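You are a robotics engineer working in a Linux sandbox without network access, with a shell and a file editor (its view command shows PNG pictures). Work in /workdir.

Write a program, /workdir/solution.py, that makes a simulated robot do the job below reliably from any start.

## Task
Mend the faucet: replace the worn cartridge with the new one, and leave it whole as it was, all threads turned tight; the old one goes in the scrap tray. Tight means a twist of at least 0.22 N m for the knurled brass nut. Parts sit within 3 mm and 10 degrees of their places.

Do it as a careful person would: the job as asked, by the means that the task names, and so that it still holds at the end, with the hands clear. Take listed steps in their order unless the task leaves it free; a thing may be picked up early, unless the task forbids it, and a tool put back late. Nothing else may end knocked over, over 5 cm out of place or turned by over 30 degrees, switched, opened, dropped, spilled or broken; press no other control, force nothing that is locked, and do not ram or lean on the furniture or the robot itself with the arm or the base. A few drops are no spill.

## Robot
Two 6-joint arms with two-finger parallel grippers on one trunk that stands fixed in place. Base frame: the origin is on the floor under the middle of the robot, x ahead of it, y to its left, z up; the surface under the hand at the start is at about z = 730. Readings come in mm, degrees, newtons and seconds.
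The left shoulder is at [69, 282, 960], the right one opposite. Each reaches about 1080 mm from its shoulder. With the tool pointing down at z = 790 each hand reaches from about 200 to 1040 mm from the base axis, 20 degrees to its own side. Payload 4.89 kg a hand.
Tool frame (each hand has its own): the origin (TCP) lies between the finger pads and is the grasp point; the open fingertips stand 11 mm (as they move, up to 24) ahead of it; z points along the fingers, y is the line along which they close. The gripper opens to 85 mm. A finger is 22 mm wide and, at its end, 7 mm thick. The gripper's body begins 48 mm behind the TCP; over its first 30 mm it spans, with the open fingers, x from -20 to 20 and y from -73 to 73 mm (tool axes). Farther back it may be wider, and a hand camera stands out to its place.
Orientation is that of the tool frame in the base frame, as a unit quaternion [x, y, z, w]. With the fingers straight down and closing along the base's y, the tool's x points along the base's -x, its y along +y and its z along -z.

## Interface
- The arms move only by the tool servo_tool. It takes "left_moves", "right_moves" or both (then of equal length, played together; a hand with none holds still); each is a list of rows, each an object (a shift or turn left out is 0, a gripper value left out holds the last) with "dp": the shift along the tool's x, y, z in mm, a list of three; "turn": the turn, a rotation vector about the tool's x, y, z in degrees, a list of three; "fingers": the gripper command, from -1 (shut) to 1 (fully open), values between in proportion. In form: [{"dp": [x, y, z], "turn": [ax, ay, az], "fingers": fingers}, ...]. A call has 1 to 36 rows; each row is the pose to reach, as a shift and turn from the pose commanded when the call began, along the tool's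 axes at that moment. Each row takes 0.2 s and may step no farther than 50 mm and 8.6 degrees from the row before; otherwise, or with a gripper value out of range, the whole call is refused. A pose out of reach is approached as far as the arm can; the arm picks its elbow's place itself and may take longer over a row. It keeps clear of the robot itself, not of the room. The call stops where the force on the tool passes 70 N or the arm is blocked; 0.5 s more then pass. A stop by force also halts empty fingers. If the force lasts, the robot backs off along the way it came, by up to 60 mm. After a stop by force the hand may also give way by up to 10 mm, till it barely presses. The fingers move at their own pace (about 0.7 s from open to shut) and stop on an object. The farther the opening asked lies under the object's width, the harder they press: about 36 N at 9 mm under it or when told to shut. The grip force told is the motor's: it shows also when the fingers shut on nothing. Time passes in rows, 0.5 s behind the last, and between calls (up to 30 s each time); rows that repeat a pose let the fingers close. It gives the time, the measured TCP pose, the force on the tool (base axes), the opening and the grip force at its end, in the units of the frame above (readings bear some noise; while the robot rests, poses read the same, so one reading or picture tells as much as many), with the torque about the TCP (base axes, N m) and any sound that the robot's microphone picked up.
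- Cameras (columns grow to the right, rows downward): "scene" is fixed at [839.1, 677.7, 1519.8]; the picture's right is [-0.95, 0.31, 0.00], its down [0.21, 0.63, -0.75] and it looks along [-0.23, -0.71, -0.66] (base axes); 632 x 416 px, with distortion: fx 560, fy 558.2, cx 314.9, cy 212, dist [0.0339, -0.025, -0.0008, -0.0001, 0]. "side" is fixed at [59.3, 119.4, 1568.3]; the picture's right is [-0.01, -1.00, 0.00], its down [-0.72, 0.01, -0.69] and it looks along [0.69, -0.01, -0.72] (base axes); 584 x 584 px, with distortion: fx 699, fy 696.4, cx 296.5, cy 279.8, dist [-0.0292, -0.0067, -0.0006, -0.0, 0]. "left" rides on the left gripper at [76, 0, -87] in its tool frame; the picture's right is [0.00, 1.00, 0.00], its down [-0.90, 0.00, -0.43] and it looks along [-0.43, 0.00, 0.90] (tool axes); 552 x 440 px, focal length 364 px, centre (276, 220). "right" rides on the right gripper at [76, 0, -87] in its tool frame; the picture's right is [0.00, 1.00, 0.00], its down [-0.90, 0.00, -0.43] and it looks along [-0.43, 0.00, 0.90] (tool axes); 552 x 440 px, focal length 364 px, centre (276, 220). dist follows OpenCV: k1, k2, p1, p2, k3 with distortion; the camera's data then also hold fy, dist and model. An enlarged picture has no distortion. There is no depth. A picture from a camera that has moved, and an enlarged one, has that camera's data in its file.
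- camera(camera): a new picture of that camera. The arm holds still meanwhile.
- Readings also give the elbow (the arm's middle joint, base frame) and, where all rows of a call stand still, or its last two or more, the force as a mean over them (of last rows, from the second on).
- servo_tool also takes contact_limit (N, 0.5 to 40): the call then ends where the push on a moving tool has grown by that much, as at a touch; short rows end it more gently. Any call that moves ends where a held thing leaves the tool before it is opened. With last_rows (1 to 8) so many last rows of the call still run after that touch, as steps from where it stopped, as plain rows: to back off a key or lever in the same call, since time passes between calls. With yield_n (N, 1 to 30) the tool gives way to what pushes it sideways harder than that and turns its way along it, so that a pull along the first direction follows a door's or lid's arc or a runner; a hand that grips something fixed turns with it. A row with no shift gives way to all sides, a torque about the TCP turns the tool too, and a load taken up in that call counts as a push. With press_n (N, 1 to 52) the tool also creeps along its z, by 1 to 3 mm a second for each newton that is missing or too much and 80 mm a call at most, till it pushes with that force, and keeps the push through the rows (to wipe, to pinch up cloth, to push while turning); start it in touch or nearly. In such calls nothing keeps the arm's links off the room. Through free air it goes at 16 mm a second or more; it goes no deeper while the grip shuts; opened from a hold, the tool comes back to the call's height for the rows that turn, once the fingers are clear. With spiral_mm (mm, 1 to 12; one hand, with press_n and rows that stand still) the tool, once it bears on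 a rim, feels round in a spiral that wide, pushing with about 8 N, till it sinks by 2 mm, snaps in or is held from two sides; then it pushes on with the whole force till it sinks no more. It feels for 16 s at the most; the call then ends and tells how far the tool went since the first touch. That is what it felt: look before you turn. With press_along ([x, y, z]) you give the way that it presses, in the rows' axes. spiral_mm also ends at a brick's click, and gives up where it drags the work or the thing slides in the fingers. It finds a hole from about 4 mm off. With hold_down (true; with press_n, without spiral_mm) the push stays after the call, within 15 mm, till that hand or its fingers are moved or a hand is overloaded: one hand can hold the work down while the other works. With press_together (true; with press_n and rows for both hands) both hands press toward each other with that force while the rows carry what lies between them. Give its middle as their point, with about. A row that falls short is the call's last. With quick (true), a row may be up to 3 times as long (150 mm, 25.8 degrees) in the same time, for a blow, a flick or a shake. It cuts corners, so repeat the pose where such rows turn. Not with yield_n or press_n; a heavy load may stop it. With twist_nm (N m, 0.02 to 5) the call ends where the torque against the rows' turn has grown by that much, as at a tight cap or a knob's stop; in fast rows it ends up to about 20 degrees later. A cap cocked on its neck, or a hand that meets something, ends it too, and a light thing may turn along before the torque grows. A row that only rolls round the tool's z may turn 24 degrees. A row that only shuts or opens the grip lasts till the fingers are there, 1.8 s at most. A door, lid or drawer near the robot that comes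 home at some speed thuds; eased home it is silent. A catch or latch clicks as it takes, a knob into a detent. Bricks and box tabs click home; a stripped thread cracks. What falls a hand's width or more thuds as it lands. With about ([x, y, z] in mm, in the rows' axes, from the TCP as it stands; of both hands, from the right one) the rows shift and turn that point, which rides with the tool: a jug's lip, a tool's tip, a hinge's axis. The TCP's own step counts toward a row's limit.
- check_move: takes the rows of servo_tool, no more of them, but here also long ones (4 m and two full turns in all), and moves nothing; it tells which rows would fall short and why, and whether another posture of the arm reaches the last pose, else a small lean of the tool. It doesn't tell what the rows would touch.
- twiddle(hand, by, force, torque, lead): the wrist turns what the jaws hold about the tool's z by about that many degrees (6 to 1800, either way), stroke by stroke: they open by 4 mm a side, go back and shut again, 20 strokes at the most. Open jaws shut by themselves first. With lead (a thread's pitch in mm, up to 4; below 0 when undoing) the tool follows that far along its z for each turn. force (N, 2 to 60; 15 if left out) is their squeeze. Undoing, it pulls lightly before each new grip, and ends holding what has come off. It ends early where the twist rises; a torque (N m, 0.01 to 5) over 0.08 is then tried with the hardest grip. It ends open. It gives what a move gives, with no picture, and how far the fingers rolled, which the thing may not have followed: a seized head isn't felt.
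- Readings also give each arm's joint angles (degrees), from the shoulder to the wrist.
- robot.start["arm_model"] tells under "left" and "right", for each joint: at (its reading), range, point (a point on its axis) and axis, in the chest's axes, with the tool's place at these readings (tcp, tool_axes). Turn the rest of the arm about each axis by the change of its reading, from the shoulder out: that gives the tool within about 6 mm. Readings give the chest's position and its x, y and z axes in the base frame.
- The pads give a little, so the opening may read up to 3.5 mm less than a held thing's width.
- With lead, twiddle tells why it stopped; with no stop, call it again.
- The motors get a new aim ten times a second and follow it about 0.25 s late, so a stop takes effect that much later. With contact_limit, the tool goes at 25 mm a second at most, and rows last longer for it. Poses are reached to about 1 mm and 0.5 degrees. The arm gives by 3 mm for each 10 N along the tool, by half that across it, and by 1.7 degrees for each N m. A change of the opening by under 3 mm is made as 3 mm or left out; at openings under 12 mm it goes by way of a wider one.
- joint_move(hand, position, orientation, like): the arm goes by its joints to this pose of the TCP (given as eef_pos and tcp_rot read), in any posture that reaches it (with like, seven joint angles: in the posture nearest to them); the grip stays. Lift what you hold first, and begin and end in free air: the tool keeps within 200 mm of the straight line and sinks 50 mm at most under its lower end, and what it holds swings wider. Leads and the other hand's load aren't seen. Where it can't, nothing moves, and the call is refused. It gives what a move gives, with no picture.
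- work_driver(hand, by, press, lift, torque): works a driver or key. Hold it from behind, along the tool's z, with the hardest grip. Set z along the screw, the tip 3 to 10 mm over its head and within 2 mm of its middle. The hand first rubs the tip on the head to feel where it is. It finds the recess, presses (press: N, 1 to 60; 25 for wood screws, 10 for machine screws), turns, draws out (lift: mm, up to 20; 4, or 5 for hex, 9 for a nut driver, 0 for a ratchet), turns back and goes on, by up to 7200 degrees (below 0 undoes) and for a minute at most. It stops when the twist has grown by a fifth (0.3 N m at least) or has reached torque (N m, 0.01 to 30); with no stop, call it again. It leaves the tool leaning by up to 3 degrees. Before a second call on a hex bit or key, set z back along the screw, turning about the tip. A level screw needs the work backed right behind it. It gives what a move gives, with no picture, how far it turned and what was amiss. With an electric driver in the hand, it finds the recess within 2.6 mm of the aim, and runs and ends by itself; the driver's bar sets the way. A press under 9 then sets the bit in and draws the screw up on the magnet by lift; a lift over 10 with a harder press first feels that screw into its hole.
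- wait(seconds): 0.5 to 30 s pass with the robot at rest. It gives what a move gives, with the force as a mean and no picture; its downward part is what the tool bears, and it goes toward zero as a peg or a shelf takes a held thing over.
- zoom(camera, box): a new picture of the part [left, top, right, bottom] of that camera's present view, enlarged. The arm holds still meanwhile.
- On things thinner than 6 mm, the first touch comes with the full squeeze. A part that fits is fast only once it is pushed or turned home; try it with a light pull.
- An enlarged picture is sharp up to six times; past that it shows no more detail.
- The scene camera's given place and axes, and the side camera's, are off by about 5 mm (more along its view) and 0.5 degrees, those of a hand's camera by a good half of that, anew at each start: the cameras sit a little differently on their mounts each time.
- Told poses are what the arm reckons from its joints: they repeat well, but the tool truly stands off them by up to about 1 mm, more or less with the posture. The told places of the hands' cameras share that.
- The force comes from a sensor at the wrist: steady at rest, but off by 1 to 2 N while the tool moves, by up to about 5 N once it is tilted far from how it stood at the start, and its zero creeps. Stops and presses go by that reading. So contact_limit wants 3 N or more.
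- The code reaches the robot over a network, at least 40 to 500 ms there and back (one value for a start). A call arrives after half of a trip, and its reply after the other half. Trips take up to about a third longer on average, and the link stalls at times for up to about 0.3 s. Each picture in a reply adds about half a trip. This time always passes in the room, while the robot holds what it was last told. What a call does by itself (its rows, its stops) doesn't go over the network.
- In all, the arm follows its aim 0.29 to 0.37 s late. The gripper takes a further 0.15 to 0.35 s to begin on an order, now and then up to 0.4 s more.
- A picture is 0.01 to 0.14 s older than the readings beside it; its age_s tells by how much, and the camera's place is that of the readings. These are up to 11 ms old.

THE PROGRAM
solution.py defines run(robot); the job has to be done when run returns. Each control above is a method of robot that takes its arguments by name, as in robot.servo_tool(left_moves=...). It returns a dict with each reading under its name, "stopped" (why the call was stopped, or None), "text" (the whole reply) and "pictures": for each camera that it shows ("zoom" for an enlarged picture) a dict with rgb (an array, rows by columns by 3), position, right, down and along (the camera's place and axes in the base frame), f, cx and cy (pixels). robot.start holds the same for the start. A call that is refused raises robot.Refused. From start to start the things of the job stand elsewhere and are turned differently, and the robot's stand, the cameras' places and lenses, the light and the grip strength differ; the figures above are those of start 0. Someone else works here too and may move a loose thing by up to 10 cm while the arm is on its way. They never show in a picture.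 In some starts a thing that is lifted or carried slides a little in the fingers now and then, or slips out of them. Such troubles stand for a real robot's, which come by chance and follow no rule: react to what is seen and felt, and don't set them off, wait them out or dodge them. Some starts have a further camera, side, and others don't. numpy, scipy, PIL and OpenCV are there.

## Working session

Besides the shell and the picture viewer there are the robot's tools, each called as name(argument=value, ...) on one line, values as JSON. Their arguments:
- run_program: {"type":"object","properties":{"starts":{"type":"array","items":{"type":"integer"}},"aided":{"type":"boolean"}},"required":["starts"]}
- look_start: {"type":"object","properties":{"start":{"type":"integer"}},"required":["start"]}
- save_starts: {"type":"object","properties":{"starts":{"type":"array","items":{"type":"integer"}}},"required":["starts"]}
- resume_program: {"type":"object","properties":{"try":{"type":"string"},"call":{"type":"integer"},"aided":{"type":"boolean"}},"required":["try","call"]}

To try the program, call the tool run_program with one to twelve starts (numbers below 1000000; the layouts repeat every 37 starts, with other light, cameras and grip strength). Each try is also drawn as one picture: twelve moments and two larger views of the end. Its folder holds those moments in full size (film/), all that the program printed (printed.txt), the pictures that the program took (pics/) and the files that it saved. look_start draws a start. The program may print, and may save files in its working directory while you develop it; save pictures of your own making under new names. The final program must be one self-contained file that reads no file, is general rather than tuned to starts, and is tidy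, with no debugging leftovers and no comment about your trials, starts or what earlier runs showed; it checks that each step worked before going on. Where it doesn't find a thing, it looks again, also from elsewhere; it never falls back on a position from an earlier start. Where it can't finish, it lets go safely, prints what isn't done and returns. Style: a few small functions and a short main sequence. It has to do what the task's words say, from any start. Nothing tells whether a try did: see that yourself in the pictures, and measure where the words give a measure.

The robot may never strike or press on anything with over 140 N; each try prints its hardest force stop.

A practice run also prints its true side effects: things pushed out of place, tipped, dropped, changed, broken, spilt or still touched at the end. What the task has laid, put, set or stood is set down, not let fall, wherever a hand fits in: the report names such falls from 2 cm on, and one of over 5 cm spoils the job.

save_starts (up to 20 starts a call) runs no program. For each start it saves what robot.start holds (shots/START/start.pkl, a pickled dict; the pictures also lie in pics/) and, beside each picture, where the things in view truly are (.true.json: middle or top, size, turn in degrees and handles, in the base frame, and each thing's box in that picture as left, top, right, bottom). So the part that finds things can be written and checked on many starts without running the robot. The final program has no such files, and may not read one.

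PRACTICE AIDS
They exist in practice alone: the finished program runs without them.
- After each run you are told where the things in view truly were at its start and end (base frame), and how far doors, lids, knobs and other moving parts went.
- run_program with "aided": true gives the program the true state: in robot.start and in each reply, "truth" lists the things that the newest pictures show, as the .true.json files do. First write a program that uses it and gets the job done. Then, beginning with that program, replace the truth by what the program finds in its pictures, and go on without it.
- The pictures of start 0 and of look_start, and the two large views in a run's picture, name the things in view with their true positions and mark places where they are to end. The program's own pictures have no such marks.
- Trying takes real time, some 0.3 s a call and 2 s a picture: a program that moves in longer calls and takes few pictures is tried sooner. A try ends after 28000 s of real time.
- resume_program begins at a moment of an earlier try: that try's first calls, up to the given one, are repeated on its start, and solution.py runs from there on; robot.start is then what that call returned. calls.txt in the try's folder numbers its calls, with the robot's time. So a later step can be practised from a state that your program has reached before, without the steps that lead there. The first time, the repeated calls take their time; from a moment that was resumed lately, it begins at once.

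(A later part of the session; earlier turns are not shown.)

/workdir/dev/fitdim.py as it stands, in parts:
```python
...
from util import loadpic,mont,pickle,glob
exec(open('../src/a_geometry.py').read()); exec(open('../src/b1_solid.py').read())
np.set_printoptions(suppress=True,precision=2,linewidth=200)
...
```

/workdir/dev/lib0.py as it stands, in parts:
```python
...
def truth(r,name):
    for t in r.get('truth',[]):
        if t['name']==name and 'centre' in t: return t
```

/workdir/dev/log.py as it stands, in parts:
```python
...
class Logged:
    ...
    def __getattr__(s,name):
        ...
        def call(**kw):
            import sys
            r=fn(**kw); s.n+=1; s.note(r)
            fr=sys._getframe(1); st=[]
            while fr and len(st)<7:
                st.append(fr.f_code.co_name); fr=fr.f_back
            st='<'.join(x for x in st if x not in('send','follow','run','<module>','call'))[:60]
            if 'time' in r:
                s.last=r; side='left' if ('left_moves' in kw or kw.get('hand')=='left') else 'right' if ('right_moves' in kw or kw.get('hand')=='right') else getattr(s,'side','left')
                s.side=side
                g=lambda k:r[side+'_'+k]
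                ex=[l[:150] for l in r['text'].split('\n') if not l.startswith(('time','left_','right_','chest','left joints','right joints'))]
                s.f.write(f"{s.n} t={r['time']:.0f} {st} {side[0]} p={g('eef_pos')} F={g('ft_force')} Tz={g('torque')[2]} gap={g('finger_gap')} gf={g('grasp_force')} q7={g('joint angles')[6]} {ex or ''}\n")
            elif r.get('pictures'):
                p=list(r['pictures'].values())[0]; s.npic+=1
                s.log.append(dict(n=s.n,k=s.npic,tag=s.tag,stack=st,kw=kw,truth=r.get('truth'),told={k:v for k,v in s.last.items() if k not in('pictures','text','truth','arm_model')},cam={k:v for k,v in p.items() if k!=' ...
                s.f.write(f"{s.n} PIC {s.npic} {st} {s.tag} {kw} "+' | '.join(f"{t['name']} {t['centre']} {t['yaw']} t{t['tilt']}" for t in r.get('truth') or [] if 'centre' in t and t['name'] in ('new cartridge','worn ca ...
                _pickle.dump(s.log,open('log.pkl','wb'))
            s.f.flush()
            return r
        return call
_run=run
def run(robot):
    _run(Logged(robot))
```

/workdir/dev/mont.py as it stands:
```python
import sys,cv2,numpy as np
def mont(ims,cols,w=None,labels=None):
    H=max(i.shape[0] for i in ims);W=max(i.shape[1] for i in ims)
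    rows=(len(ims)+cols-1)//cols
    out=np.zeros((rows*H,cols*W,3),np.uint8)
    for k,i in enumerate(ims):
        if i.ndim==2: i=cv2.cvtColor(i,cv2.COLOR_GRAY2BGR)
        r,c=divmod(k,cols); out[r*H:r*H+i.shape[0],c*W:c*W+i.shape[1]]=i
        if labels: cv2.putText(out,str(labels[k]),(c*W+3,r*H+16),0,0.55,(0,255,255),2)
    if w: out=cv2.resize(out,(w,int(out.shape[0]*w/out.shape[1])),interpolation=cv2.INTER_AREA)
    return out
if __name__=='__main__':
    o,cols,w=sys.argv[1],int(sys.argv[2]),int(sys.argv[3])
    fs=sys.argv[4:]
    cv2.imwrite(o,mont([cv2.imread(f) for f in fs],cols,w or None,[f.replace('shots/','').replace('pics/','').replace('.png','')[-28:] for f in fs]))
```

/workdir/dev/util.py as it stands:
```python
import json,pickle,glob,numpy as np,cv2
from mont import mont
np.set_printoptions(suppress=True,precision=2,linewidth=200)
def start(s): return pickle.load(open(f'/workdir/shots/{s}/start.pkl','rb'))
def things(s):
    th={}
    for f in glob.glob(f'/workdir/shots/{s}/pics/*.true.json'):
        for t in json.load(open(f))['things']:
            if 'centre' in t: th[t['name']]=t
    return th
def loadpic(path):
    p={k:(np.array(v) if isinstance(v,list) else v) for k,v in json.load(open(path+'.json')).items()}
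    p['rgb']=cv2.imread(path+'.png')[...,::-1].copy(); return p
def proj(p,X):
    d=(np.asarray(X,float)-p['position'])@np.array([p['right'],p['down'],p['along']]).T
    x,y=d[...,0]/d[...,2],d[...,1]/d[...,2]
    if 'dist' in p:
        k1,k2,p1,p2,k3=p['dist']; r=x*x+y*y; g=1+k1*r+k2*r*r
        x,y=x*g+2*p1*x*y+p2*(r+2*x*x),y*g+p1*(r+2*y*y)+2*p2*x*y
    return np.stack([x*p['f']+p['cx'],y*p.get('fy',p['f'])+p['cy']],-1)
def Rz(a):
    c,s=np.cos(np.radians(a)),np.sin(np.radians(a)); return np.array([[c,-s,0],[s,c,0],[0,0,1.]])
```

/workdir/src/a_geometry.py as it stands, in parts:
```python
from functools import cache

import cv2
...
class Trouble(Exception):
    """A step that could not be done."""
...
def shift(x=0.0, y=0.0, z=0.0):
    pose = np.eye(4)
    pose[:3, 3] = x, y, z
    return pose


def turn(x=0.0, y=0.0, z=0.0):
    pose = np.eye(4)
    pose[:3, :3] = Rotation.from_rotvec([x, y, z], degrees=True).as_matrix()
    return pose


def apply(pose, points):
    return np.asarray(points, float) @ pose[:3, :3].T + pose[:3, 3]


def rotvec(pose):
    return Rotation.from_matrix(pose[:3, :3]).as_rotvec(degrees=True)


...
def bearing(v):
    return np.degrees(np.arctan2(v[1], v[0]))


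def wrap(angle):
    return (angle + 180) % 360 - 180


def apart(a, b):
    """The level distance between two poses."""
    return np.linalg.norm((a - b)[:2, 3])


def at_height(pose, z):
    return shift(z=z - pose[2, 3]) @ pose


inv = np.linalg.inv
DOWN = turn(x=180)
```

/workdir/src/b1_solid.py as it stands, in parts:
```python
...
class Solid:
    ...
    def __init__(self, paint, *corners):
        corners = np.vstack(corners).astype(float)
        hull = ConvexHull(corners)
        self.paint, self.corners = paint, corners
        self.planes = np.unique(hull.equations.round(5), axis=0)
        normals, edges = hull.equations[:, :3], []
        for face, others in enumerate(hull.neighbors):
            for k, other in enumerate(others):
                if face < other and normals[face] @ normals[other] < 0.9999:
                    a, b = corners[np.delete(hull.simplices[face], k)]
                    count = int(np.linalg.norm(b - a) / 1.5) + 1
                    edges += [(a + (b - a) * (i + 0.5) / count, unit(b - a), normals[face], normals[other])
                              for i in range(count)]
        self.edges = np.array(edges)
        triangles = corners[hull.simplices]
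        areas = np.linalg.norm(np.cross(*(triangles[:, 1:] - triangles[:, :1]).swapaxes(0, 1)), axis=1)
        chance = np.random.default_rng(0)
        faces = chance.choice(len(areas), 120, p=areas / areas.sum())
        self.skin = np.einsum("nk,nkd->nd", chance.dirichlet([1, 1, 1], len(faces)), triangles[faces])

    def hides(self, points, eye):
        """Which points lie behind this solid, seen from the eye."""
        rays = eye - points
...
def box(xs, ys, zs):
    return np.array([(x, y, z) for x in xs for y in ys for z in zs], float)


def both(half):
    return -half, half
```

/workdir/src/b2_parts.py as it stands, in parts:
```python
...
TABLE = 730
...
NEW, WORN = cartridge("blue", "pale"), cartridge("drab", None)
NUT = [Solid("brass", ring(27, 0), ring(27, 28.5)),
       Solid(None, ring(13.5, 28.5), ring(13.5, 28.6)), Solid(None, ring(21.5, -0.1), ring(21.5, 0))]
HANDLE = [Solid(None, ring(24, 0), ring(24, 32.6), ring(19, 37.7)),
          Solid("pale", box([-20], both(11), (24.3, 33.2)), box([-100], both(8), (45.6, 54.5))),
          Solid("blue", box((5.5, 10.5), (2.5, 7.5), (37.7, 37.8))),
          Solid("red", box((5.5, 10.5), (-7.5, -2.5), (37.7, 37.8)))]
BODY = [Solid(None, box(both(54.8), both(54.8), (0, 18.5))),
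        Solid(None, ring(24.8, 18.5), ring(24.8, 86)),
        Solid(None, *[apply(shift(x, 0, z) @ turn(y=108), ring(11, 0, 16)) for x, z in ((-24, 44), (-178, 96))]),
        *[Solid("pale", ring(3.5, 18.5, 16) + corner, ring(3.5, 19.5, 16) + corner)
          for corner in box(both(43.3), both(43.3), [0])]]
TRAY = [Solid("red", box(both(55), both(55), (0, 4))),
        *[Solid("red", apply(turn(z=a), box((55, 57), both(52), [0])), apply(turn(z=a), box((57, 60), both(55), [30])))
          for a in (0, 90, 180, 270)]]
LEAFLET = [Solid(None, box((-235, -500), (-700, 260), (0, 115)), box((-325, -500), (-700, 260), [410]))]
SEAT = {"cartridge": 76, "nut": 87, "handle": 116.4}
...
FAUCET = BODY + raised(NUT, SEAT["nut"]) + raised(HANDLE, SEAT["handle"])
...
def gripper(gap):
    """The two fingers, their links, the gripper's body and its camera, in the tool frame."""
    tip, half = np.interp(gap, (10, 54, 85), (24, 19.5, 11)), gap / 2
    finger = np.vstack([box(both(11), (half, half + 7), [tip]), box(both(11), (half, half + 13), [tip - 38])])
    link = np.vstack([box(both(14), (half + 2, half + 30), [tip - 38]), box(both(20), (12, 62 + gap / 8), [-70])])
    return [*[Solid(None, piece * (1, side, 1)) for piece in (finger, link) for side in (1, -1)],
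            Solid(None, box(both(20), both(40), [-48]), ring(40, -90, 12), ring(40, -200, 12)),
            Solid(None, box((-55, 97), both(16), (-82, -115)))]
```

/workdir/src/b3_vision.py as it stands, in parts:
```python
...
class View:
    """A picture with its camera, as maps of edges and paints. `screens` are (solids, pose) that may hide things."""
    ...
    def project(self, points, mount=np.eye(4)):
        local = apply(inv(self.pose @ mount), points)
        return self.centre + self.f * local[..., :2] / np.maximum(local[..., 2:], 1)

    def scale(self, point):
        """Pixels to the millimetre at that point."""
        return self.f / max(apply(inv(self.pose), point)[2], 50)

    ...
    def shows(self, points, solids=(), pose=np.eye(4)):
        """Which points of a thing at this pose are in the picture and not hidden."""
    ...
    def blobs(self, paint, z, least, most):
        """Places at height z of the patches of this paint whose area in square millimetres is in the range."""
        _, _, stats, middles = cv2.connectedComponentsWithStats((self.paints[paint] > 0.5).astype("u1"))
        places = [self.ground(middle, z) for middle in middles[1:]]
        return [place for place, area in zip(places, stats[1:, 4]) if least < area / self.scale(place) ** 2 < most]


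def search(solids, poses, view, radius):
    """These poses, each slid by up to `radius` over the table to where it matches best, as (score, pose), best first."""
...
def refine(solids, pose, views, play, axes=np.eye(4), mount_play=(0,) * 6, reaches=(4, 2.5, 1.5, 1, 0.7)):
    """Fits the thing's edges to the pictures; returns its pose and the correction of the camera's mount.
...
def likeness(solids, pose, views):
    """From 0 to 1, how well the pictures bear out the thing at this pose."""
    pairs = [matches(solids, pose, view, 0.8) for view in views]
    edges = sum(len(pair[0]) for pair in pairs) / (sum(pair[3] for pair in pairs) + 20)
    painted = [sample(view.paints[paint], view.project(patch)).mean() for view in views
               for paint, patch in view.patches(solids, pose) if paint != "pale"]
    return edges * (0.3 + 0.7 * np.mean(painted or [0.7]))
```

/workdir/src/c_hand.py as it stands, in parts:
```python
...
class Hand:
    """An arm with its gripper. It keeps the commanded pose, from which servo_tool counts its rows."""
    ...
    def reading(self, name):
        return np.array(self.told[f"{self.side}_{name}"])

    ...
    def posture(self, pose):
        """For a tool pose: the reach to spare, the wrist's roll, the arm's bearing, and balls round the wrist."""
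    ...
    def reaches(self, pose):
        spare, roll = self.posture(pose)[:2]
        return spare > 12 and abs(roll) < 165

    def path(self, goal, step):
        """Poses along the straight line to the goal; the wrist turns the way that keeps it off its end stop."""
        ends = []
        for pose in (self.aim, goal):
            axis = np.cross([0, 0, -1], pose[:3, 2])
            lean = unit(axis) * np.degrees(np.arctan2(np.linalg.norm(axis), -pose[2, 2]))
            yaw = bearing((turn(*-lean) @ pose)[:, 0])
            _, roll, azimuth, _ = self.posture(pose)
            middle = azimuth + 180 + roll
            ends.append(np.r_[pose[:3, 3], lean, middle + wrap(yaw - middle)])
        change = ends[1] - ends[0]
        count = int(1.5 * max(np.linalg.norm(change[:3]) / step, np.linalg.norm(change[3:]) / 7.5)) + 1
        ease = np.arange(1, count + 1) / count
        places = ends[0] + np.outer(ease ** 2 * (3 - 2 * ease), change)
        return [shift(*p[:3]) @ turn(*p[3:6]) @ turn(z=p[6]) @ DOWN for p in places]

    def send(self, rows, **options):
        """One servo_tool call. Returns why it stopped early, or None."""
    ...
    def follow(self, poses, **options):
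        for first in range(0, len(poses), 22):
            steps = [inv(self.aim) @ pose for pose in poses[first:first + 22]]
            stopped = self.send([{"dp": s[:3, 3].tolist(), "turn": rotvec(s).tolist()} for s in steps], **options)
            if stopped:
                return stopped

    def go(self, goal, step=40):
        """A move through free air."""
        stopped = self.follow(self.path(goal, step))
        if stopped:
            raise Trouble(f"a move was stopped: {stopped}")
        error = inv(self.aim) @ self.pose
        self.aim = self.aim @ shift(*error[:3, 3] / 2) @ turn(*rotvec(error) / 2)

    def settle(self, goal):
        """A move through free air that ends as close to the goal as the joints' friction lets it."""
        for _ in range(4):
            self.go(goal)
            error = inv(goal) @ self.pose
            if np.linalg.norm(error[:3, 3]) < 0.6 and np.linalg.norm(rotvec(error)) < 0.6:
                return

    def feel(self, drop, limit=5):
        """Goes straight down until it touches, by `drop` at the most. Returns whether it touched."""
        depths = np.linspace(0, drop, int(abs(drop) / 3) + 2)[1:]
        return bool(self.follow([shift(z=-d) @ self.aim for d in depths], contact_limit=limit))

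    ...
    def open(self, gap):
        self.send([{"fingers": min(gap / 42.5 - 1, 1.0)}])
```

```bash
cd /workdir; python3 - <<'E'
import re
s=open('src/b2_parts.py').read()
s=s.replace("box(both(11), (half, half + 7), [tip]), box(both(11), (half, half + 13), [tip - 38])","box(both(11), (half, half + 8), [tip]), box(both(11), (half, half + 18), [tip - 38])")
open('src/b2_parts.py','w').write(s)
s=open('src/b1_solid.py').read()
s=s.replace("""triangles[faces])

    def hides""","""triangles[faces])
        self.dots = np.vstack([corners[::len(corners) // 40 + 1], self.skin[::3]])

    def hides""")
s+='''

def dots(solids, pose):
    return apply(pose, np.vstack([solid.dots for solid in solids]))


def distance(points, solids, pose):
    """Roughly how far each point is from the thing; below zero inside it."""
    local = apply(inv(pose), points)
    return np.min([(local @ solid.planes[:, :3].T + solid.planes[:, 3]).max(axis=1) for solid in solids], axis=0)


def clearance(thing, others):
    """Roughly the gap between a thing and the nearest of the others, each given as (solids, pose)."""
    return min(distance(dots(*a), *b).min() for other in others for a, b in ((thing, other), (other, thing)))
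'''
open('src/b1_solid.py','w').write(s)
E
cat > src/d_bench.py <<'E'


# ---------------------------------------------------------------- the bench: what is known of it, and looking at it

TRAVEL = TABLE + 238
SURE = 0.5
Grip = namedtuple("Grip", "pose width yaw pitch")


def above(tool):
    """The tool drawn back along its fingers to the height at which it travels."""
    return tool @ shift(z=(TRAVEL - tool[2, 3]) / tool[2, 2])


def laid(solids, rotation):
    """The pose of a thing so turned that lies on the plane z = 0 with its main piece over the origin."""
    lowest = min(apply(rotation, solid.corners)[:, 2].min() for solid in solids)
    return shift(*-apply(rotation, solids[0].corners.mean(axis=0))[:2], -lowest) @ rotation


def grips(height, ahead, width, yaws, pitches):
    """Grips that pinch a part's axis at that height, `ahead` of the TCP."""
    return [Grip(shift(z=height) @ turn(z=yaw) @ turn(y=pitch) @ DOWN @ shift(z=-ahead), width, yaw, pitch)
            for pitch in pitches for yaw in yaws]


class Part:
    """A loose thing: its shape, the patch of paint that gives it away, how it may lie and how it may be held."""

    def __init__(self, name, solids, mark, tumbles=(), holds=()):
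        self.name, self.solids, self.mark, self.holds = name, solids, mark, holds
        self.rests = [[np.eye(4)], [laid(solids, rotation) for rotation in tumbles]]
        self.size = 45 + np.ptp(dots(solids, np.eye(4)), axis=0).max()
        self.pose = self.grip = None
        self.seat = None

    @property
    def middle(self):
        return dots(self.solids, self.pose).mean(axis=0)


def fit(part, starts, views):
    """The best match to these pictures of the part standing, or else lying, about these places: (likeness, pose)."""
    best = 0, None
    play = (8, 8, 6, 3, 3, 10, 10) if len(views) > 1 else (8, 8, 0, 0, 0, 10, 0)
    for rests in part.rests:
        found = [search(part.solids, [shift(*start) @ turn(z=yaw) @ rest for yaw in range(0, 360, 12)], view, 24)[:2]
                 for rest in rests for start in starts for view in views]
        for _, pose in sorted(sum(found, []), key=lambda item: -item[0])[:5]:
            pose = refine(part.solids, pose, views, play)[0]
            best = max(best, (likeness(part.solids, pose, views), pose), key=lambda item: item[0])
        if best[0] > SURE + 0.1:
            break
    return best


class Bench:
    def __init__(self, robot):
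        self.robot, self.hand, self.faucet, self.mount = robot, None, None, np.eye(4)
        self.hands = {side: Hand(robot, side) for side in ("left", "right")}
        self.lenses = {camera: View(picture) for camera, picture in robot.start["pictures"].items()}
        self.riders = {side: inv(hand.pose) @ self.lenses[side].pose for side, hand in self.hands.items()}
        square, all_round = range(0, 360, 90), range(0, 360, 10)
        on_side = [turn(y=90) @ turn(z=spin) for spin in range(30, 360, 60)]
        by_stem = grips(62, 13, 9, square, (0, 20, -20, 40, -40)) + grips(19, 14, 35, all_round, (45, -45))
        self.new = Part("new cartridge", NEW, ("blue", TABLE + 25, 150, 2500), on_side, by_stem)
        self.worn = Part("worn cartridge", WORN, ("red", TABLE + 25, 8, 250), on_side, by_stem)
        self.nut = Part("nut", NUT, ("brass", TABLE + 20, 300, 5000), [turn(y=90), turn(y=180)],
                        grips(14, 10, 54, all_round, [0]) + grips(14, 14, 54, all_round, (25, 45, 135)))
        self.handle = Part("handle", HANDLE, ("blue", TABLE + 38, 8, 70), [],
                           grips(14, 8, 48, (0, 180), (0, 25, -25)))
        self.tray = Part("scrap tray", TRAY, ("red", TABLE + 12, 3000, 25000))
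        self.parts = [self.tray, self.new, self.worn, self.nut, self.handle]

    def things(self, without=None):
        """All that is known to stand on the bench, as (solids, pose)."""
        fixed = [] if self.faucet is None else [(BODY, self.faucet), (LEAFLET, self.faucet)]
        return fixed + [(part.solids, part.pose) for part in self.parts
                        if part is not without and part.pose is not None and not part.grip]

    def has_room(self, tool, gap, things):
        """Whether the arm reaches this pose and keeps off the table and the things."""
        if not self.hand.reaches(tool) or dots(gripper(gap), tool)[:, 2].min() < TABLE + 1:
            return False
        wrist = self.hand.posture(tool)[3]
        return (clearance((gripper(gap), tool), things) > 3
                and all((distance(wrist[:, :3], *thing) > wrist[:, 3]).all() for thing in things))

    def picture(self, camera, point=None, size=0, screens=()):
        """A new picture; with a size, enlarged to so many millimetres round the point."""
        lens, mount, screens = self.lenses[camera], np.eye(4), list(screens)
        if camera in self.hands:
            hand, mount = self.hands[camera], self.mount
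            lens.pose = hand.pose @ self.riders[camera] @ mount
            screens.append((gripper(round(hand.gap))[:4], hand.pose))
        if not size:
            return View(self.robot.camera(camera=camera)["pictures"][camera], mount, screens)
        half = lens.size / 2 * np.clip(size * lens.scale(point) / lens.size[1], 1 / 6, 1)
        middle = np.clip(lens.project(point), half, lens.size - half)
        corners = [int(round(value)) for value in (*middle - half, *middle + half)]
        return View(self.robot.zoom(camera=camera, box=corners)["pictures"]["zoom"], mount, screens)

    def look(self, point, size=0, turned=0, screens=()):
        """A picture from over the point, with the hand turned by about that much from how it stands."""
        heading = bearing(self.hand.pose[:, 0]) + turned
        outward = bearing(point - self.hand.base)
        for lean in (0, 20, -20, 40):
            for yaw in sorted(range(-180, 180, 30), key=abs):
                tool = above(shift(*point) @ turn(z=outward) @ turn(y=-lean) @ turn(z=heading + yaw - outward) @ DOWN)
                if self.has_room(tool, 85, self.things()):
                    self.hand.go(tool)
                    return self.picture(self.hand.side, point, size, screens)

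    def sighting(self, part, view, places=()):
        """The best match to the part in one picture, tried at these places and wherever its paint shows."""
        places = [np.r_[blob[:2], TABLE] for blob in view.blobs(*part.mark)] + list(places)
        places = [place for place in places if np.linalg.norm(place - self.faucet[:3, 3]) < 420]
        return fit(part, places, [view])

    def find(self, part):
        """Looks for the part where it was and then all round the faucet, and measures it from two sides."""
        others = self.things(part)
        last = [] if part.pose is None else [np.r_[part.pose[:2, 3], TABLE]]
        for place in last + [apply(self.faucet @ turn(z=a), (150, 0, 0)) for a in (0, 70, -70, 130, -130)]:
            view = self.look(place, screens=others)
            score, pose = self.sighting(part, view, last) if view else (0, None)
            if score > 0.3:
                middle = dots(part.solids, pose).mean(axis=0)
                views = [view for view in [self.look(middle, part.size, turned, others) for turned in (0, 120)] if view]
                score, pose = fit(part, [np.r_[apply(pose, part.solids[0].corners).mean(axis=0)[:2], TABLE]], views)
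                note('find', part, score, pose)
                if score > SURE and clearance((part.solids, pose), others) > -6:
                    part.pose = pose
                    return
        raise Trouble(f"the {part.name} is nowhere to be seen")

    def confirm(self, part):
        """Whether the part is still where it was, by a picture from where the hand stands; corrects its pose."""
        view = self.picture(self.hand.side, part.middle, part.size, self.things(part))
        pose = refine(part.solids, part.pose, [view], (3, 3, 0, 0, 0, 4, 0))[0]
        score = likeness(part.solids, pose, [view])
        note('confirm', part, score, pose)
        if score > SURE:
            part.pose = pose
        return score > SURE

    def glance(self, held):
        """Takes note of the loose things that show in a picture from here; returns whether any has moved."""
        carried = [(held.solids, self.hand.pose @ inv(held.grip.pose))]
        view = self.picture(self.hand.side, screens=carried + [(BODY, self.faucet)])
        moved = False
        for part in self.parts:
            if part is not held and part.seat is None:
                score, pose = self.sighting(part, view)
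                note('glance', part, score, pose)
                if score > SURE and (part.pose is None or apart(pose, part.pose) > 8):
                    part.pose, moved = pose, True
        return moved

    def measure(self, part):
        """Sees how the part sits in the fingers."""
        tool = self.hand.pose
        part.pose = tool @ inv(part.grip.pose)
        view = self.picture(self.hand.side, apply(part.pose, (0, 0, 24)), 85)
        fits = [refine(part.solids, tool @ shift(x, 0, z) @ turn(y=tilt) @ inv(part.grip.pose), [view],
                       (5, 0.4, 5, 0.4, 8, 2, 0), tool)[0]
                for x, z, tilt in [(0, 0, 0), (0, 6, 0), (0, 12, 0), (5, 3, 0), (-5, 3, 0), (0, 3, 12), (0, 3, -12)]]
        score, pose = max(((likeness(part.solids, pose, [view]), pose) for pose in fits), key=lambda item: item[0])
        note('measure', part, score, pose, inv(tool) @ pose @ part.grip.pose)
        if score < SURE:
            raise Trouble(f"the {part.name} does not sit in the fingers as it should")
        part.pose, part.grip = pose, part.grip._replace(pose=inv(pose) @ tool)


# ---------------------------------------------------------------- getting ready

def spot_faucet(bench):
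    """The faucet's rough pose: brass in the pictures gives the places to try, enlarged pictures decide."""
    whole = Part("faucet", FAUCET, None)
    fixed = [camera for camera in bench.lenses if camera not in bench.hands]
    for second_look in (False, True):
        if second_look:
            for hand in bench.hands.values():
                stand_by(hand)
        views = [bench.picture(camera) for camera in bench.lenses] if second_look else bench.lenses.values()
        fits = [fit(whole, [np.r_[blob[:2], TABLE]], [view]) for view in views
                for blob in view.blobs("brass", TABLE + 100, 150, 6000) if np.linalg.norm(blob[:2]) < 1300]
        for _, pose in sorted((item for item in fits if item[0] > 0.15), key=lambda item: -item[0])[:5]:
            closer = [bench.picture(camera, apply(pose, (0, 0, 80)), 380) for camera in fixed]
            score, pose = max((fit(whole, [pose[:3, 3]], [view]) for view in closer), key=lambda item: item[0])
            note('spot', whole, score, pose)
            if score > 0.42:
                return pose
    raise Trouble("the faucet is nowhere to be seen")


def stand_by(hand):
    hand.go(at_height(hand.pose, 1180))
    hand.go(shift(350, 400 if hand.side == "left" else -400, 1200) @ turn(z=180) @ DOWN)


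def choose_hand(bench):
    """Takes the arm that reaches the faucet and the loose things best, and gets the other out of the way."""
    view = bench.picture("scene", bench.faucet[:3, 3], 520, [(FAUCET, bench.faucet)])
    for part in (bench.new, bench.tray):
        score, pose = bench.sighting(part, view)
        note('choose', part, score, pose)
        part.pose = pose if score > 0.3 else None

    def spare(hand):
        places = [(bench.faucet, 0)] + [(part.pose, 90) for part in (bench.new, bench.tray) if part.pose is not None]
        return min(hand.posture(above(shift(*pose[:3, 3]) @ DOWN))[0] + by_leaning for pose, by_leaning in places)

    idle, bench.hand = sorted(bench.hands.values(), key=spare)
    stand_by(idle)


def measure_faucet(bench):
    """Measures the faucet from four sides, which also tells how the camera sits on the hand."""
    hand, views = bench.hand, []
    hand.go(at_height(hand.pose, 1160))
    for roll, height, aside in ((-135, 1000, 40), (-45, 935, 0), (45, 1000, -40), (135, 935, 0)):
        tool = hand.rolled(at_height(bench.faucet, height) @ DOWN, roll)
        hand.go(tool @ shift(y=aside) if hand.reaches(tool @ shift(y=aside)) else above(tool))
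        views.append(bench.picture(hand.side, apply(bench.faucet, (0, 0, 130)), 130))
        if len(views) == 1:
            whole = bench.picture(hand.side)
            poses = [bench.faucet @ turn(z=yaw) for yaw in range(-12, 13, 4)]
            bench.faucet = refine(FAUCET, search(FAUCET, poses, whole, 35)[0][1], [whole], (8, 8, 0, 0, 0, 6, 0))[0]
    bench.faucet, bench.mount = refine(FAUCET, bench.faucet, views, (10, 10, 0, 0, 0, 10, 0),
                                       mount_play=(4, 4, 4, 0.4, 0.4, 0.4), reaches=(8, 6, 4, 2.5, 1.5, 1, 0.7))
    note('faucet', Part('faucet', FAUCET, None), likeness(FAUCET, bench.faucet, views), bench.faucet, bench.mount)
    if likeness(FAUCET, bench.faucet, views) < SURE:
        raise Trouble("the faucet could not be measured")
    for part, seat in ((bench.worn, "cartridge"), (bench.nut, "nut"), (bench.handle, "handle")):
        part.seat = SEAT[seat]
        part.pose = bench.faucet @ shift(z=part.seat)
E
cat > src/e_moves.py <<'E'


# ---------------------------------------------------------------- taking and setting down

def way_is_free(bench, part, pose, grip):
    """Whether the open hand can go in to this grip on the part at this pose, and out again."""
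    tool, things = pose @ grip.pose, bench.things(part) + [(part.solids, pose)]
    way = [above(tool)] + [tool @ shift(z=-back) for back in (0, 20, 45, 80)]
    return (tool[2, 2] < -0.55 and abs(tool[2, 1]) < 0.15 and all(bench.hand.reaches(step) for step in way[:2])
            and all(bench.has_room(step, grip.width + 22, things) for step in way))


def free_spots(bench, part, grip, tilt=0):
    """Poses for the part on the bare table close to the faucet, the roomiest first."""
    others = bench.things(part)
    places = np.array([apply(turn(z=a), (r, 0, 0)) for r in (110, 130, 150) for a in range(0, 360, 15)])
    room = np.min([distance(apply(bench.faucet, places + (0, 0, z)), *thing) for thing in others for z in (15, 60)], axis=0)
    merit = np.minimum(room, 70) - 0.1 * np.linalg.norm(places, axis=1) - 0.05 * places[:, 0]
    rest = laid(part.solids, turn(y=tilt) @ turn(z=-grip.yaw))
    heading = bearing(bench.hand.pose[:, 0]) if grip.pitch else bearing((part.pose @ grip.pose)[:, 0])
    for place in apply(bench.faucet, places[np.argsort(-merit)[:30]]):
        if bench.hand.posture(above(shift(*place) @ DOWN))[0] > 25:
            for yaw in sorted(range(-180, 180, 30), key=abs):
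                pose = shift(*place) @ turn(z=heading + yaw) @ rest
                if clearance((part.solids, pose), others) > 15:
                    yield pose


def choose(bench, part, holds, goals):
    """The handiest of these grips that has room both where the part is and at one of its goals."""
    def effort(grip):
        tool = part.pose @ grip.pose
        return 2000 * (1 + tool[2, 2]) + abs(bench.hand.posture(tool)[1]) + (grip.yaw > 0) * 40

    for grip in sorted(holds, key=effort):
        if way_is_free(bench, part, part.pose, grip) and any(way_is_free(bench, part, goal, grip) for goal in goals(grip)):
            return grip


def holds_it(hand, grip):
    return grip.width - 4.5 < hand.gap < grip.width + 5


def take(bench, part, grip):
    """Goes to the part, makes sure that it is still there, and shuts the fingers on it."""
    hand = bench.hand
    hand.open(grip.width + 22)
    hand.go(above(part.pose @ grip.pose))
    hand.go(part.pose @ grip.pose @ shift(z=-70))
    if not bench.confirm(part):
        raise Trouble(f"the {part.name} is not where it was")
    tool = part.pose @ grip.pose
    if hand.follow(hand.path(tool @ shift(z=-3), 6), contact_limit=10):
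        raise Trouble(f"the fingers met something on the way to the {part.name}")
    hand.settle(tool)
    hand.open(0)
    if not holds_it(hand, grip):
        raise Trouble(f"the fingers missed the {part.name}")
    part.grip = grip._replace(pose=inv(part.pose) @ hand.pose)


def lift(bench, part):
    hand = bench.hand
    hand.go(shift(z=30) @ hand.aim, step=4)
    hand.go(above(hand.aim))
    part.seat = None
    if not holds_it(hand, part.grip):
        raise Trouble(f"the {part.name} slipped out")


def let_go(bench, part):
    hand = bench.hand
    part.pose = hand.pose @ inv(part.grip.pose)
    hand.open(part.grip.width + 22)
    part.grip = None


def set_down(bench, part, goals):
    """Sets the held part down, by touch, at the first of its goals that is free."""
    hand = bench.hand
    for _ in range(4):
        goal = next((goal for goal in goals(part.grip) if way_is_free(bench, part, goal, part.grip)), None)
        if goal is None:
            raise Trouble(f"there is no room to set the {part.name} down")
        hand.go(above(goal @ part.grip.pose))
        if not bench.glance(part):
            break
    bench.measure(part)
    hand.go(shift(z=15) @ goal @ part.grip.pose)
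    if not hand.feel(23) or (hand.pose @ inv(part.grip.pose) - goal)[2, 3] > 7 or not holds_it(hand, part.grip):
        raise Trouble(f"the {part.name} did not come to stand")
    let_go(bench, part)
    hand.go(above(hand.aim))


def fetch(bench, part, goals, straight=False):
    """Gets the part into the hand in a grip that suits its goals, first standing it up elsewhere if none does."""
    holds = [grip for grip in part.holds if grip.pitch == 0 or not straight]
    for _ in range(4):
        grip = choose(bench, part, holds, goals)
        if grip:
            take(bench, part, grip)
            return lift(bench, part)
        for tilt in (0, -90):
            spots = partial(free_spots, bench, part, tilt=tilt)
            grip = choose(bench, part, part.holds, spots)
            if grip:
                take(bench, part, grip)
                lift(bench, part)
                set_down(bench, part, spots)
                bench.find(part)
                break
        else:
            break
    raise Trouble(f"the {part.name} cannot be gripped where it lies")


def park(bench, part):
    spots = partial(free_spots, bench, part)
    if not part.grip:
        fetch(bench, part, spots)
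    set_down(bench, part, spots)


def lower_into_place(bench, part, seat, entry):
    """Fetches the part and lowers it onto the faucet to that height, feeling its way over the last `entry` mm."""
    hand = bench.hand
    yaws = sorted(range(-180, 180, 30), key=abs) if part is bench.nut else [0]
    heading = bearing((part.pose if part is bench.nut else bench.faucet)[:, 0])
    goals = [shift(*apply(bench.faucet, (0, 0, seat))) @ turn(z=heading + yaw) for yaw in yaws]
    fetch(bench, part, lambda grip: goals, straight=True)
    goal = next(goal for goal in goals if way_is_free(bench, part, goal, part.grip))
    hand.go(above(goal @ part.grip.pose))
    for offset in ((0, 0), (0, 0), (1.5, 0), (-1.5, 0), (0, 1.5), (0, -1.5)):
        hand.go(shift(z=entry + 14) @ goal @ part.grip.pose)
        bench.measure(part)
        hand.settle(shift(*offset, entry + 3) @ goal @ part.grip.pose)
        hand.feel(entry + 7, limit=12)
        short = (hand.pose @ inv(part.grip.pose) - goal)[2, 3]
        note('lowered', part, short, hand.pose @ inv(part.grip.pose))
        if short < 3.5 and holds_it(hand, part.grip):
            part.seat = seat
            return
    raise Trouble(f"the {part.name} does not go into its place")


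def recover(bench, part):
    """After a mishap: frees the hand, setting down what it still holds, and finds the part again."""
    hand = bench.hand
    held = part.grip and holds_it(hand, part.grip) and part.seat is None
    if not held:
        if part.grip:
            part.pose = hand.pose @ inv(part.grip.pose)
        part.grip = None
        hand.open(max(hand.gap + 10, 50) if hand.reading("grasp_force") > 5 else hand.gap)
    hand.go(above(hand.aim))
    if held:
        park(bench, part)
    bench.find(part)


def persist(bench, step, part):
    """Does a step on a part, starting it afresh after each mishap."""
    for attempt in range(5):
        try:
            if attempt:
                recover(bench, part)
            return step(bench, part)
        except Trouble as trouble:
            print(f"Trying again: {trouble}.")
    raise Trouble(f"the work on the {part.name} failed again and again")


# ---------------------------------------------------------------- the steps of the job

def grip_nut(bench, roll, height, gap=0):
    """Rolls the open hand to the start of a stroke and shuts it on the nut."""
    hand = bench.hand
    hand.open(70)
    tool = hand.rolled(bench.faucet @ shift(z=height + 24) @ DOWN, roll)
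    hand.roll(hand.posture(hand.aim)[1] - roll)
    hand.settle(tool)
    hand.open(gap)
    if not 49 < hand.gap < 58:
        raise Trouble("the nut is not between the fingers")


def unscrew(bench, nut):
    hand = bench.hand
    if nut.seat is not None:
        straight = nut.holds[0]
        nut.pose = hand.rolled(nut.pose @ DOWN, -STROKE / 2) @ DOWN
        take(bench, nut, straight)
        for stroke in range(1, 12):
            hand.roll(-STROKE, -PITCH * STROKE / 360)
            start = hand.pose
            hand.send([{"dp": [0, 0, -4]}] * 3)
            note('pull', nut, (hand.pose - start)[2, 3], None)
            if (hand.pose - start)[2, 3] > 2.6:
                break
            hand.send([{"dp": [0, 0, 4]}])
            grip_nut(bench, -STROKE / 2, nut.seat + min(stroke * PITCH * STROKE / 360, 6))
        else:
            raise Trouble("the nut does not come off")
        nut.grip = straight
        nut.pose = hand.pose @ inv(straight.pose)
        lift(bench, nut)
    park(bench, nut)


def scrap(bench, worn):
    def in_tray(grip):
        heading = bearing(worn.pose[:, 0])
        return [shift(*apply(bench.tray.pose, (0, 0, 4))) @ turn(z=heading + yaw) for yaw in sorted(range(-180, 180, 30), key=abs)]

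    bench.find(bench.tray)
    fetch(bench, worn, in_tray)
    set_down(bench, worn, in_tray)


def insert(bench, new):
    bench.find(new)
    lower_into_place(bench, new, SEAT["cartridge"], 25)
    let_go(bench, new)
    bench.hand.go(above(bench.hand.aim))


def screw_on(bench, nut):
    hand = bench.hand
    lower_into_place(bench, nut, SEAT["nut"] + 5, 53)
    let_go(bench, nut)
    for stroke in range(10):
        grip_nut(bench, STROKE / 2, max(nut.seat - stroke * PITCH * STROKE / 360, SEAT["nut"]), 52)
        hand.send([{"dp": [0, 0, 1.5]}])
        if hand.roll(STROKE, PITCH * STROKE / 360, step=12, twist_nm=0.15):
            break
    grip_nut(bench, 60, SEAT["nut"])
    for _ in range(60):
        twist = hand.reading("torque")[2]
        if twist > 0.45:
            break
        hand.roll(1 if twist > 0.12 else 2)
    hand.open(76)
    nut.seat = SEAT["nut"]
    nut.pose = bench.faucet @ shift(z=nut.seat)
    hand.go(above(hand.aim))


def push_on(bench, handle):
    hand = bench.hand
    lower_into_place(bench, handle, SEAT["handle"], 29)
    hand.send([{}] * 12, press_n=20)
    let_go(bench, handle)
    hand.go(shift(z=50) @ hand.aim)
    hand.open(0)
    hand.feel(25)
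    hand.send([{}] * 15, press_n=45)
    hand.go(above(hand.aim))
    hand.open(85)


STROKE, PITCH = 310, 1.5


def run(robot):
    bench = Bench(robot)
    try:
        bench.faucet = spot_faucet(bench)
        choose_hand(bench)
        measure_faucet(bench)
        persist(bench, park, bench.handle)
        persist(bench, unscrew, bench.nut)
        persist(bench, scrap, bench.worn)
        persist(bench, insert, bench.new)
        persist(bench, screw_on, bench.nut)
        persist(bench, push_on, bench.handle)
        bench.look(bench.faucet[:3, 3])
        print("done")
    except Trouble as trouble:
        print(f"Not done: {trouble}.")
E
python3 - <<'E'
s=open('/workdir/src/c_hand.py').read()
s=s.replace('''    def path(self''','''    def rolled(self, pose, roll):
        """The pose turned about the fingers so that the wrist has this roll."""
        return pose @ turn(z=self.posture(pose)[1] - roll)

    def path(self''')
open('/workdir/src/c_hand.py','w').write(s)
s=open('/workdir/src/a_geometry.py').read()
s=s.replace("from functools import cache\n","from collections import namedtuple\nfrom functools import cache, partial\n")
open('/workdir/src/a_geometry.py','w').write(s)
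s=open('/workdir/dev/log.py').read()
s=s.replace('''_run=run
def run(robot):
    _run(Logged(robot))''','''_L=None
_NAMES={'new cartridge':'new cartridge','worn cartridge':'worn cartridge','nut':'knurled brass nut','handle':'faucet handle','scrap tray':'scrap tray','faucet':'knurled brass nut'}
def note(what,part,score,pose,extra=None):
    if _L is None: return
    t=_L.truth.get(_NAMES[part.name])
    line=f"   ## {what} {part.name} {score:.2f}"
    if pose is not None:
        line+=f" p={pose[:3,3].round(1)} yaw={bearing(pose[:,0]):.1f} tilt={np.degrees(np.arccos(np.clip(pose[2,2],-1,1))):.1f}"
    if extra is not None: line+=f" d={extra[:3,3]} r={rotvec(extra)}"
    if t: line+=f" TRUE {t['centre']} {wrap(t['yaw']-90):.0f} t{t['tilt']}"
    _L.f.write(line+'\\n'); _L.f.flush()
_print=print
def print(*a):
    _print(*a)
    if _L: _L.f.write('   !! '+' '.join(map(str,a))+'\\n'); _L.f.flush()
_run=run
def run(robot):
    global _L
    _L=Logged(robot)
    _run(_L)''')
s=s.replace("""{kw} "+' | '.join(f"{t['name']} {t['centre']} {t['yaw']} t{t['tilt']}" for t in r.get('truth') or [] if 'centre' in t and t['name'] in ('new cartridge','worn cartridge','knurled brass nut','faucet handle'))+'\\n')""","""{kw.get('camera')} "+' | '.join(f"{t['name'][:4]} {t['centre']} {t['yaw']} t{t['tilt']}" for t in r.get('truth') or [] if 'centre' in t and t['name'] in ('new cartridge','worn cartridge','knurled brass nut','faucet handle','scrap tray')).replace('.0','')+'\\n')""")
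s=s.replace("while fr and len(st)<7:","while fr and len(st)<6:").replace("'<module>','call'))[:60]","'<module>','call','persist') and not x.startswith('_'))[:44]")
open('/workdir/dev/log.py','w').write(s)
E
cat > dev/build.sh <<'E'
#!/bin/bash
cd /workdir
cat src/a_geometry.py src/b1_solid.py src/b2_parts.py src/b3_vision.py src/c_hand.py src/d_bench.py src/e_moves.py > dev/core.py
cat dev/core.py dev/log.py > solution.py
python3 -c "import solution" && wc -l solution.py
E
chmod +x dev/build.sh; dev/build.sh
```

```text
1026 solution.py
```

```bash
cd /workdir/dev; cat > tp.py <<'E'
import sys,time
from util import start,things
from core import *
np.set_printoptions(suppress=True,precision=0,linewidth=200)
class R: pass
for s in map(int,sys.argv[1:]):
    r=R(); r.start=start(s); T=things(s); b=Bench(r); t0=time.time()
    P=lambda n:shift(*T[n]['centre'][:2],730)@turn(z=T[n]['yaw']-90)
    b.faucet=P('knurled brass nut'); b.new.pose=P('new cartridge'); b.tray.pose=P('scrap tray')
    def spare(hand):
        places = [(b.faucet, 0)] + [(part.pose, 90) for part in (b.new, b.tray) if part.pose is not None]
        return min(hand.posture(above(shift(*pose[:3, 3]) @ DOWN))[0] + by_leaning for pose, by_leaning in places)
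    idle,b.hand=sorted(b.hands.values(),key=spare)
    for part, seat in ((b.worn, "cartridge"), (b.nut, "nut"), (b.handle, "handle")):
        part.pose = b.faucet @ shift(z=SEAT[seat])
    out=[s,b.hand.side,[round(b.hand.posture(above(p@DOWN))[0]) for p in (b.faucet,b.new.pose,b.tray.pose)]]
    for part in (b.handle,b.nut):
        sp=partial(free_spots,b,part); g=choose(b,part,part.holds,sp)
        if not g: out.append('NONE'); continue
        goal=next(x for x in sp(g) if way_is_free(b,part,x,g)); part.pose=goal; l=inv(b.faucet)@goal
        out.append(f"{part.name}:g{g.yaw}/{g.pitch}->{l[:2,3]}@{bearing(l[:,0]):.0f}")
    goals=[shift(*apply(b.tray.pose,(0,0,4)))@turn(z=y) for y in range(0,360,30)]
    g=choose(b,b.worn,b.worn.holds,lambda g:goals); out.append(f"worn:{g and (g.yaw,g.pitch)}"); b.worn.pose=goals[0]
    g=choose(b,b.new,[h for h in b.new.holds if h.pitch==0],lambda g:[b.faucet@shift(z=76)]); out.append(f"new:{g and (g.yaw,g.pitch)}")
    if not g:
        g=choose(b,b.new,b.new.holds,partial(free_spots,b,b.new)); out.append(f"via:{g and (g.width,g.yaw,g.pitch)}")
    print(*out,f'{time.time()-t0:.1f}s',flush=True)
E
(python3 tp.py $(seq 0 17) > o1.txt 2>&1 &  python3 tp.py $(seq 18 35) > o2.txt 2>&1; wait); cat o1.txt o2.txt
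```

```text
0 left [179, 282, 244] handle:g0/0->[ -75. -130.]@-0 nut:g0/0->[-130.   75.]@-60 worn:(0, 0) new:(0, 0) 0.2s
1 left [129, 24, 218] handle:g0/0->[  34. -126.]@30 nut:g70/0->[126.  34.]@0 worn:(90, 0) new:(0, 0) 0.1s
2 left [61, 15, 17] handle:g0/0->[ -75. -130.]@0 nut:g0/0->[-130.   75.]@-60 worn:(0, 0) new:(180, 0) 0.1s
3 left [202, 81, 132] handle:g0/0->[-130.  -75.]@-60 nut:g0/0->[  34. -126.]@-0 worn:(0, 0) new:(0, 0) 0.1s
4 left [45, -108, 178] handle:g0/0->[-130.   75.]@-60 nut:g70/0->[126. -34.]@0 worn:(90, 0) new:None via:(9, 0, 40) 0.1s
Traceback (most recent call last):
  File "/workdir/dev/tp.py", line 9, in <module>
    b.faucet=P('knurled brass nut'); b.new.pose=P('new cartridge'); b.tray.pose=P('scrap tray')
                                                                                ~^^^^^^^^^^^^^^
  File "/workdir/dev/tp.py", line 8, in <lambda>
    P=lambda n:shift(*T[n]['centre'][:2],730)@turn(z=T[n]['yaw']-90)
                      ~^^^
KeyError: 'scrap tray'
18 left [42, -89, 24] handle:g0/0->[  34. -126.]@-0 nut:g0/0->[126.  34.]@-0 worn:(0, 0) new:None via:(9, 180, 20) 0.2s
19 right [118, -18, 228] handle:g0/0->[126. -34.]@30 nut:g60/0->[130.  75.]@-0 worn:(0, 0) new:None via:(9, 90, 20) 0.1s
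20 right [257, 138, 146] handle:g0/0->[ -75. -130.]@0 nut:g70/0->[  34. -126.]@0 worn:(90, 0) new:(180, 0) 0.1s
21 left [45, -58, 195] handle:g0/0->[-130.   75.]@-60 nut:g70/0->[126. -34.]@0 worn:(90, 0) new:None via:(9, 180, 20) 0.1s
22 left [88, 29, 189] handle:g0/0->[-75. 130.]@-0 nut:g0/0->[  34. -126.]@-0 worn:(0, 0) new:(0, 0) 0.1s
Traceback (most recent call last):
  File "/workdir/dev/tp.py", line 9, in <module>
    b.faucet=P('knurled brass nut'); b.new.pose=P('new cartridge'); b.tray.pose=P('scrap tray')
                                                                                ~^^^^^^^^^^^^^^
  File "/workdir/dev/tp.py", line 8, in <lambda>
    P=lambda n:shift(*T[n]['centre'][:2],730)@turn(z=T[n]['yaw']-90)
                      ~^^^
KeyError: 'scrap tray'
```

```bash
cd /workdir; sed -i 's/for z in (15, 60)\]/for z in (15, 60, 100)]/; s/- 0.05 \* places\[:, 0\]/- 0.05 * abs(places[:, 0])/' src/e_moves.py; dev/build.sh; cd dev; sed -i "s/b.tray.pose=P('scrap tray')/b.tray.pose=P('scrap tray') if 'scrap tray' in T else b.faucet@shift(40,160)/" tp.py; (python3 tp.py $(seq 0 17) > o1.txt 2>&1 &  python3 tp.py $(seq 18 35) > o2.txt 2>&1; wait); cat o1.txt o2.txt
```

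```text
1026 solution.py
0 left [179, 282, 244] handle:g0/0->[  -0. -130.]@-0 nut:g0/0->[-130.   75.]@-60 worn:(0, 0) new:(0, 0) 0.2s
1 left [129, 24, 218] handle:g0/0->[  34. -126.]@30 nut:g70/0->[126.  34.]@0 worn:(90, 0) new:(0, 0) 0.1s
2 left [61, 15, 17] handle:g0/0->[   0. -130.]@0 nut:g0/0->[-130.   75.]@-60 worn:(0, 0) new:(180, 0) 0.1s
3 left [202, 81, 132] handle:g0/0->[  34. -126.]@-0 nut:g0/0->[126.  34.]@-0 worn:(0, 0) new:(0, 0) 0.1s
4 left [45, -108, 178] handle:g0/0->[126.  34.]@-30 nut:g70/0->[-130.   75.]@0 worn:(90, 0) new:None via:(9, 0, 40) 0.1s
5 right [74, -18, 176] handle:g180/0->[126.  34.]@-30 nut:g110/25->[-130.   75.]@-80 worn:(90, 0) new:None via:None 15.2s
6 left [159, 134, 222] handle:g0/0->[   0. -130.]@0 nut:g0/0->[ 75. 130.]@0 worn:(0, 0) new:(0, 0) 0.1s
7 left [42, -82, -3] handle:g0/0->[  34. -126.]@-0 nut:g0/0->[ 75. 130.]@-0 worn:(0, 20) new:None via:(9, 0, 20) 0.1s
8 left [202, 235, 268] handle:g0/0->[  -0. -130.]@-0 nut:g0/0->[126. -34.]@-0 worn:(0, 0) new:(90, 0) 0.1s
9 left [53, -11, -2] handle:g0/0->[  34. -126.]@-0 nut:g0/0->[ 75. 130.]@-0 worn:(0, 20) new:None via:(9, 0, 20) 0.1s
10 right [134, 60, 245] handle:g0/0->[-75. 130.]@-0 nut:g60/0->[   0. -110.]@-0 worn:(0, 0) new:(90, 0) 0.1s
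11 left [146, 85, 196] handle:g0/0->[  75. -130.]@30 nut:g0/0->[126.  34.]@-0 worn:(0, 0) new:(270, 0) 0.1s
12 right [257, 223, 106] handle:g0/0->[  -0. -130.]@0 nut:g70/0->[130.   0.]@0 worn:(90, 0) new:(0, 0) 0.1s
13 right [42, -21, 133] handle:g0/0->[126.  34.]@-30 nut:g70/0->[ 75. 130.]@0 worn:(90, 0) new:None via:(9, 90, 20) 0.1s
14 left [193, 32, 249] handle:g0/0->[ 75. 130.]@30 nut:g70/0->[  75. -130.]@0 worn:(90, 0) new:(180, 0) 0.1s
15 left [134, 45, 211] handle:g0/0->[  75. -130.]@-30 nut:g0/0->[126.  34.]@-0 worn:(0, 0) new:(90, 0) 0.1s
16 right [146, 66, 279] handle:g0/0->[126.  34.]@-60 nut:g70/0->[130. -75.]@0 worn:(90, 0) new:(270, 0) 0.1s
17 left [255, 128, 274] handle:g0/0->[  -0. -130.]@-0 nut:g0/0->[126. -34.]@-0 worn:(0, 0) new:(0, 0) 0.1s
18 left [42, -89, 24] handle:g0/0->[  34. -126.]@-0 nut:g0/0->[126.  34.]@-0 worn:(0, 0) new:None via:(9, 180, 20) 0.2s
19 right [118, -18, 228] handle:g0/0->[126.  34.]@-30 nut:g60/0->[130. -75.]@-0 worn:(0, 0) new:None via:(9, 90, 20) 0.1s
20 right [257, 138, 146] handle:g0/0->[  -0. -130.]@0 nut:g70/0->[126.  34.]@0 worn:(90, 0) new:(180, 0) 0.1s
21 left [45, -58, 195] handle:g0/0->[126. -34.]@30 nut:g70/0->[-130.   75.]@0 worn:(90, 0) new:None via:(9, 180, 20) 0.1s
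22 left [88, 29, 189] handle:g0/0->[  34. -126.]@-0 nut:g0/0->[-75. 130.]@-0 worn:(0, 0) new:(0, 0) 0.1s
23 right [88, -17, 243] handle:g0/0->[126. -34.]@30 nut:g60/0->[-130.   75.]@-0 worn:(0, 0) new:None via:(9, 90, 20) 0.1s
24 left [192, 272, 125] handle:g0/0->[  -0. -130.]@-0 nut:g0/0->[ 34. 126.]@-0 worn:(0, 0) new:(180, 0) 0.1s
25 left [143, 125, 282] handle:g0/0->[  -0. -130.]@0 nut:g60/0->[130.   0.]@0 worn:(0, 0) new:(90, 0) 0.1s
26 left [202, 37, 261] handle:g0/0->[  -0. -130.]@-0 nut:g0/0->[126.  34.]@-0 worn:(0, 0) new:(0, 0) 0.1s
27 left [193, 60, 211] handle:g0/0->[ -34. -126.]@0 nut:g70/0->[126.  34.]@0 worn:(90, 0) new:(180, 0) 0.1s
28 left [146, 83, 71] handle:g0/0->[  -0. -130.]@-0 nut:g0/0->[ 75. 130.]@-0 worn:(0, 0) new:(180, 0) 0.1s
29 left [192, 157, 210] handle:g0/0->[126.  34.]@-30 nut:g0/0->[130. -75.]@-0 worn:(0, 0) new:(270, 0) 0.1s
30 left [179, 119, 264] handle:g0/0->[126. -34.]@30 nut:g0/0->[ -75. -130.]@-0 worn:(0, 0) new:(180, 0) 0.1s
31 left [255, 161, 182] handle:g0/0->[  34. -126.]@-0 nut:g0/0->[ 75. 130.]@-0 worn:(0, 0) new:(90, 0) 0.1s
32 right [218, 163, 279] handle:g180/0->[126. -34.]@30 nut:g110/0->[  -0. -150.]@0 worn:(90, 0) new:(0, 0) 0.4s
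33 left [146, 69, 64] handle:g0/0->[ 34. 126.]@-60 nut:g0/0->[  34. -126.]@-0 worn:(0, 0) new:(270, 0) 0.1s
34 right [201, 279, 66] handle:g0/0->[  -0. -130.]@0 nut:g70/0->[ 39. 145.]@0 worn:(90, 0) new:(180, 0) 0.1s
35 left [53, -51, 67] handle:g0/0->[  34. -126.]@-0 nut:g0/0->[126.  34.]@-0 worn:(0, 0) new:None via:(9, 270, 20) 0.1s
```

```bash
cd /workdir; python3 - <<'E'
s=open('src/e_moves.py').read()
s=s.replace("""    for place in apply(bench.faucet, places[np.argsort(-merit)[:30]]):
        if bench.hand""","""    for place in apply(bench.faucet, [places[k] for k in np.argsort(-merit) if room[k] > 40]):
        if bench.hand""")
open('src/e_moves.py','w').write(s)
E
dev/build.sh; cd dev; python3 tp.py 5 32; python3 -c "
from util import *
print(things(5).keys())"
```

```text
1026 solution.py
5 right [74, -18, 176] handle:g180/0->[126.  34.]@-30 nut:g110/25->[-130.   75.]@-80 worn:(90, 0) new:None via:None 13.4s
32 right [218, 163, 279] handle:g180/0->[126. -34.]@30 nut:g110/0->[  -0. -150.]@0 worn:(90, 0) new:(0, 0) 0.4s
dict_keys(['new cartridge', 'knurled brass nut', 'faucet handle', 'faucet leaflet'])
```

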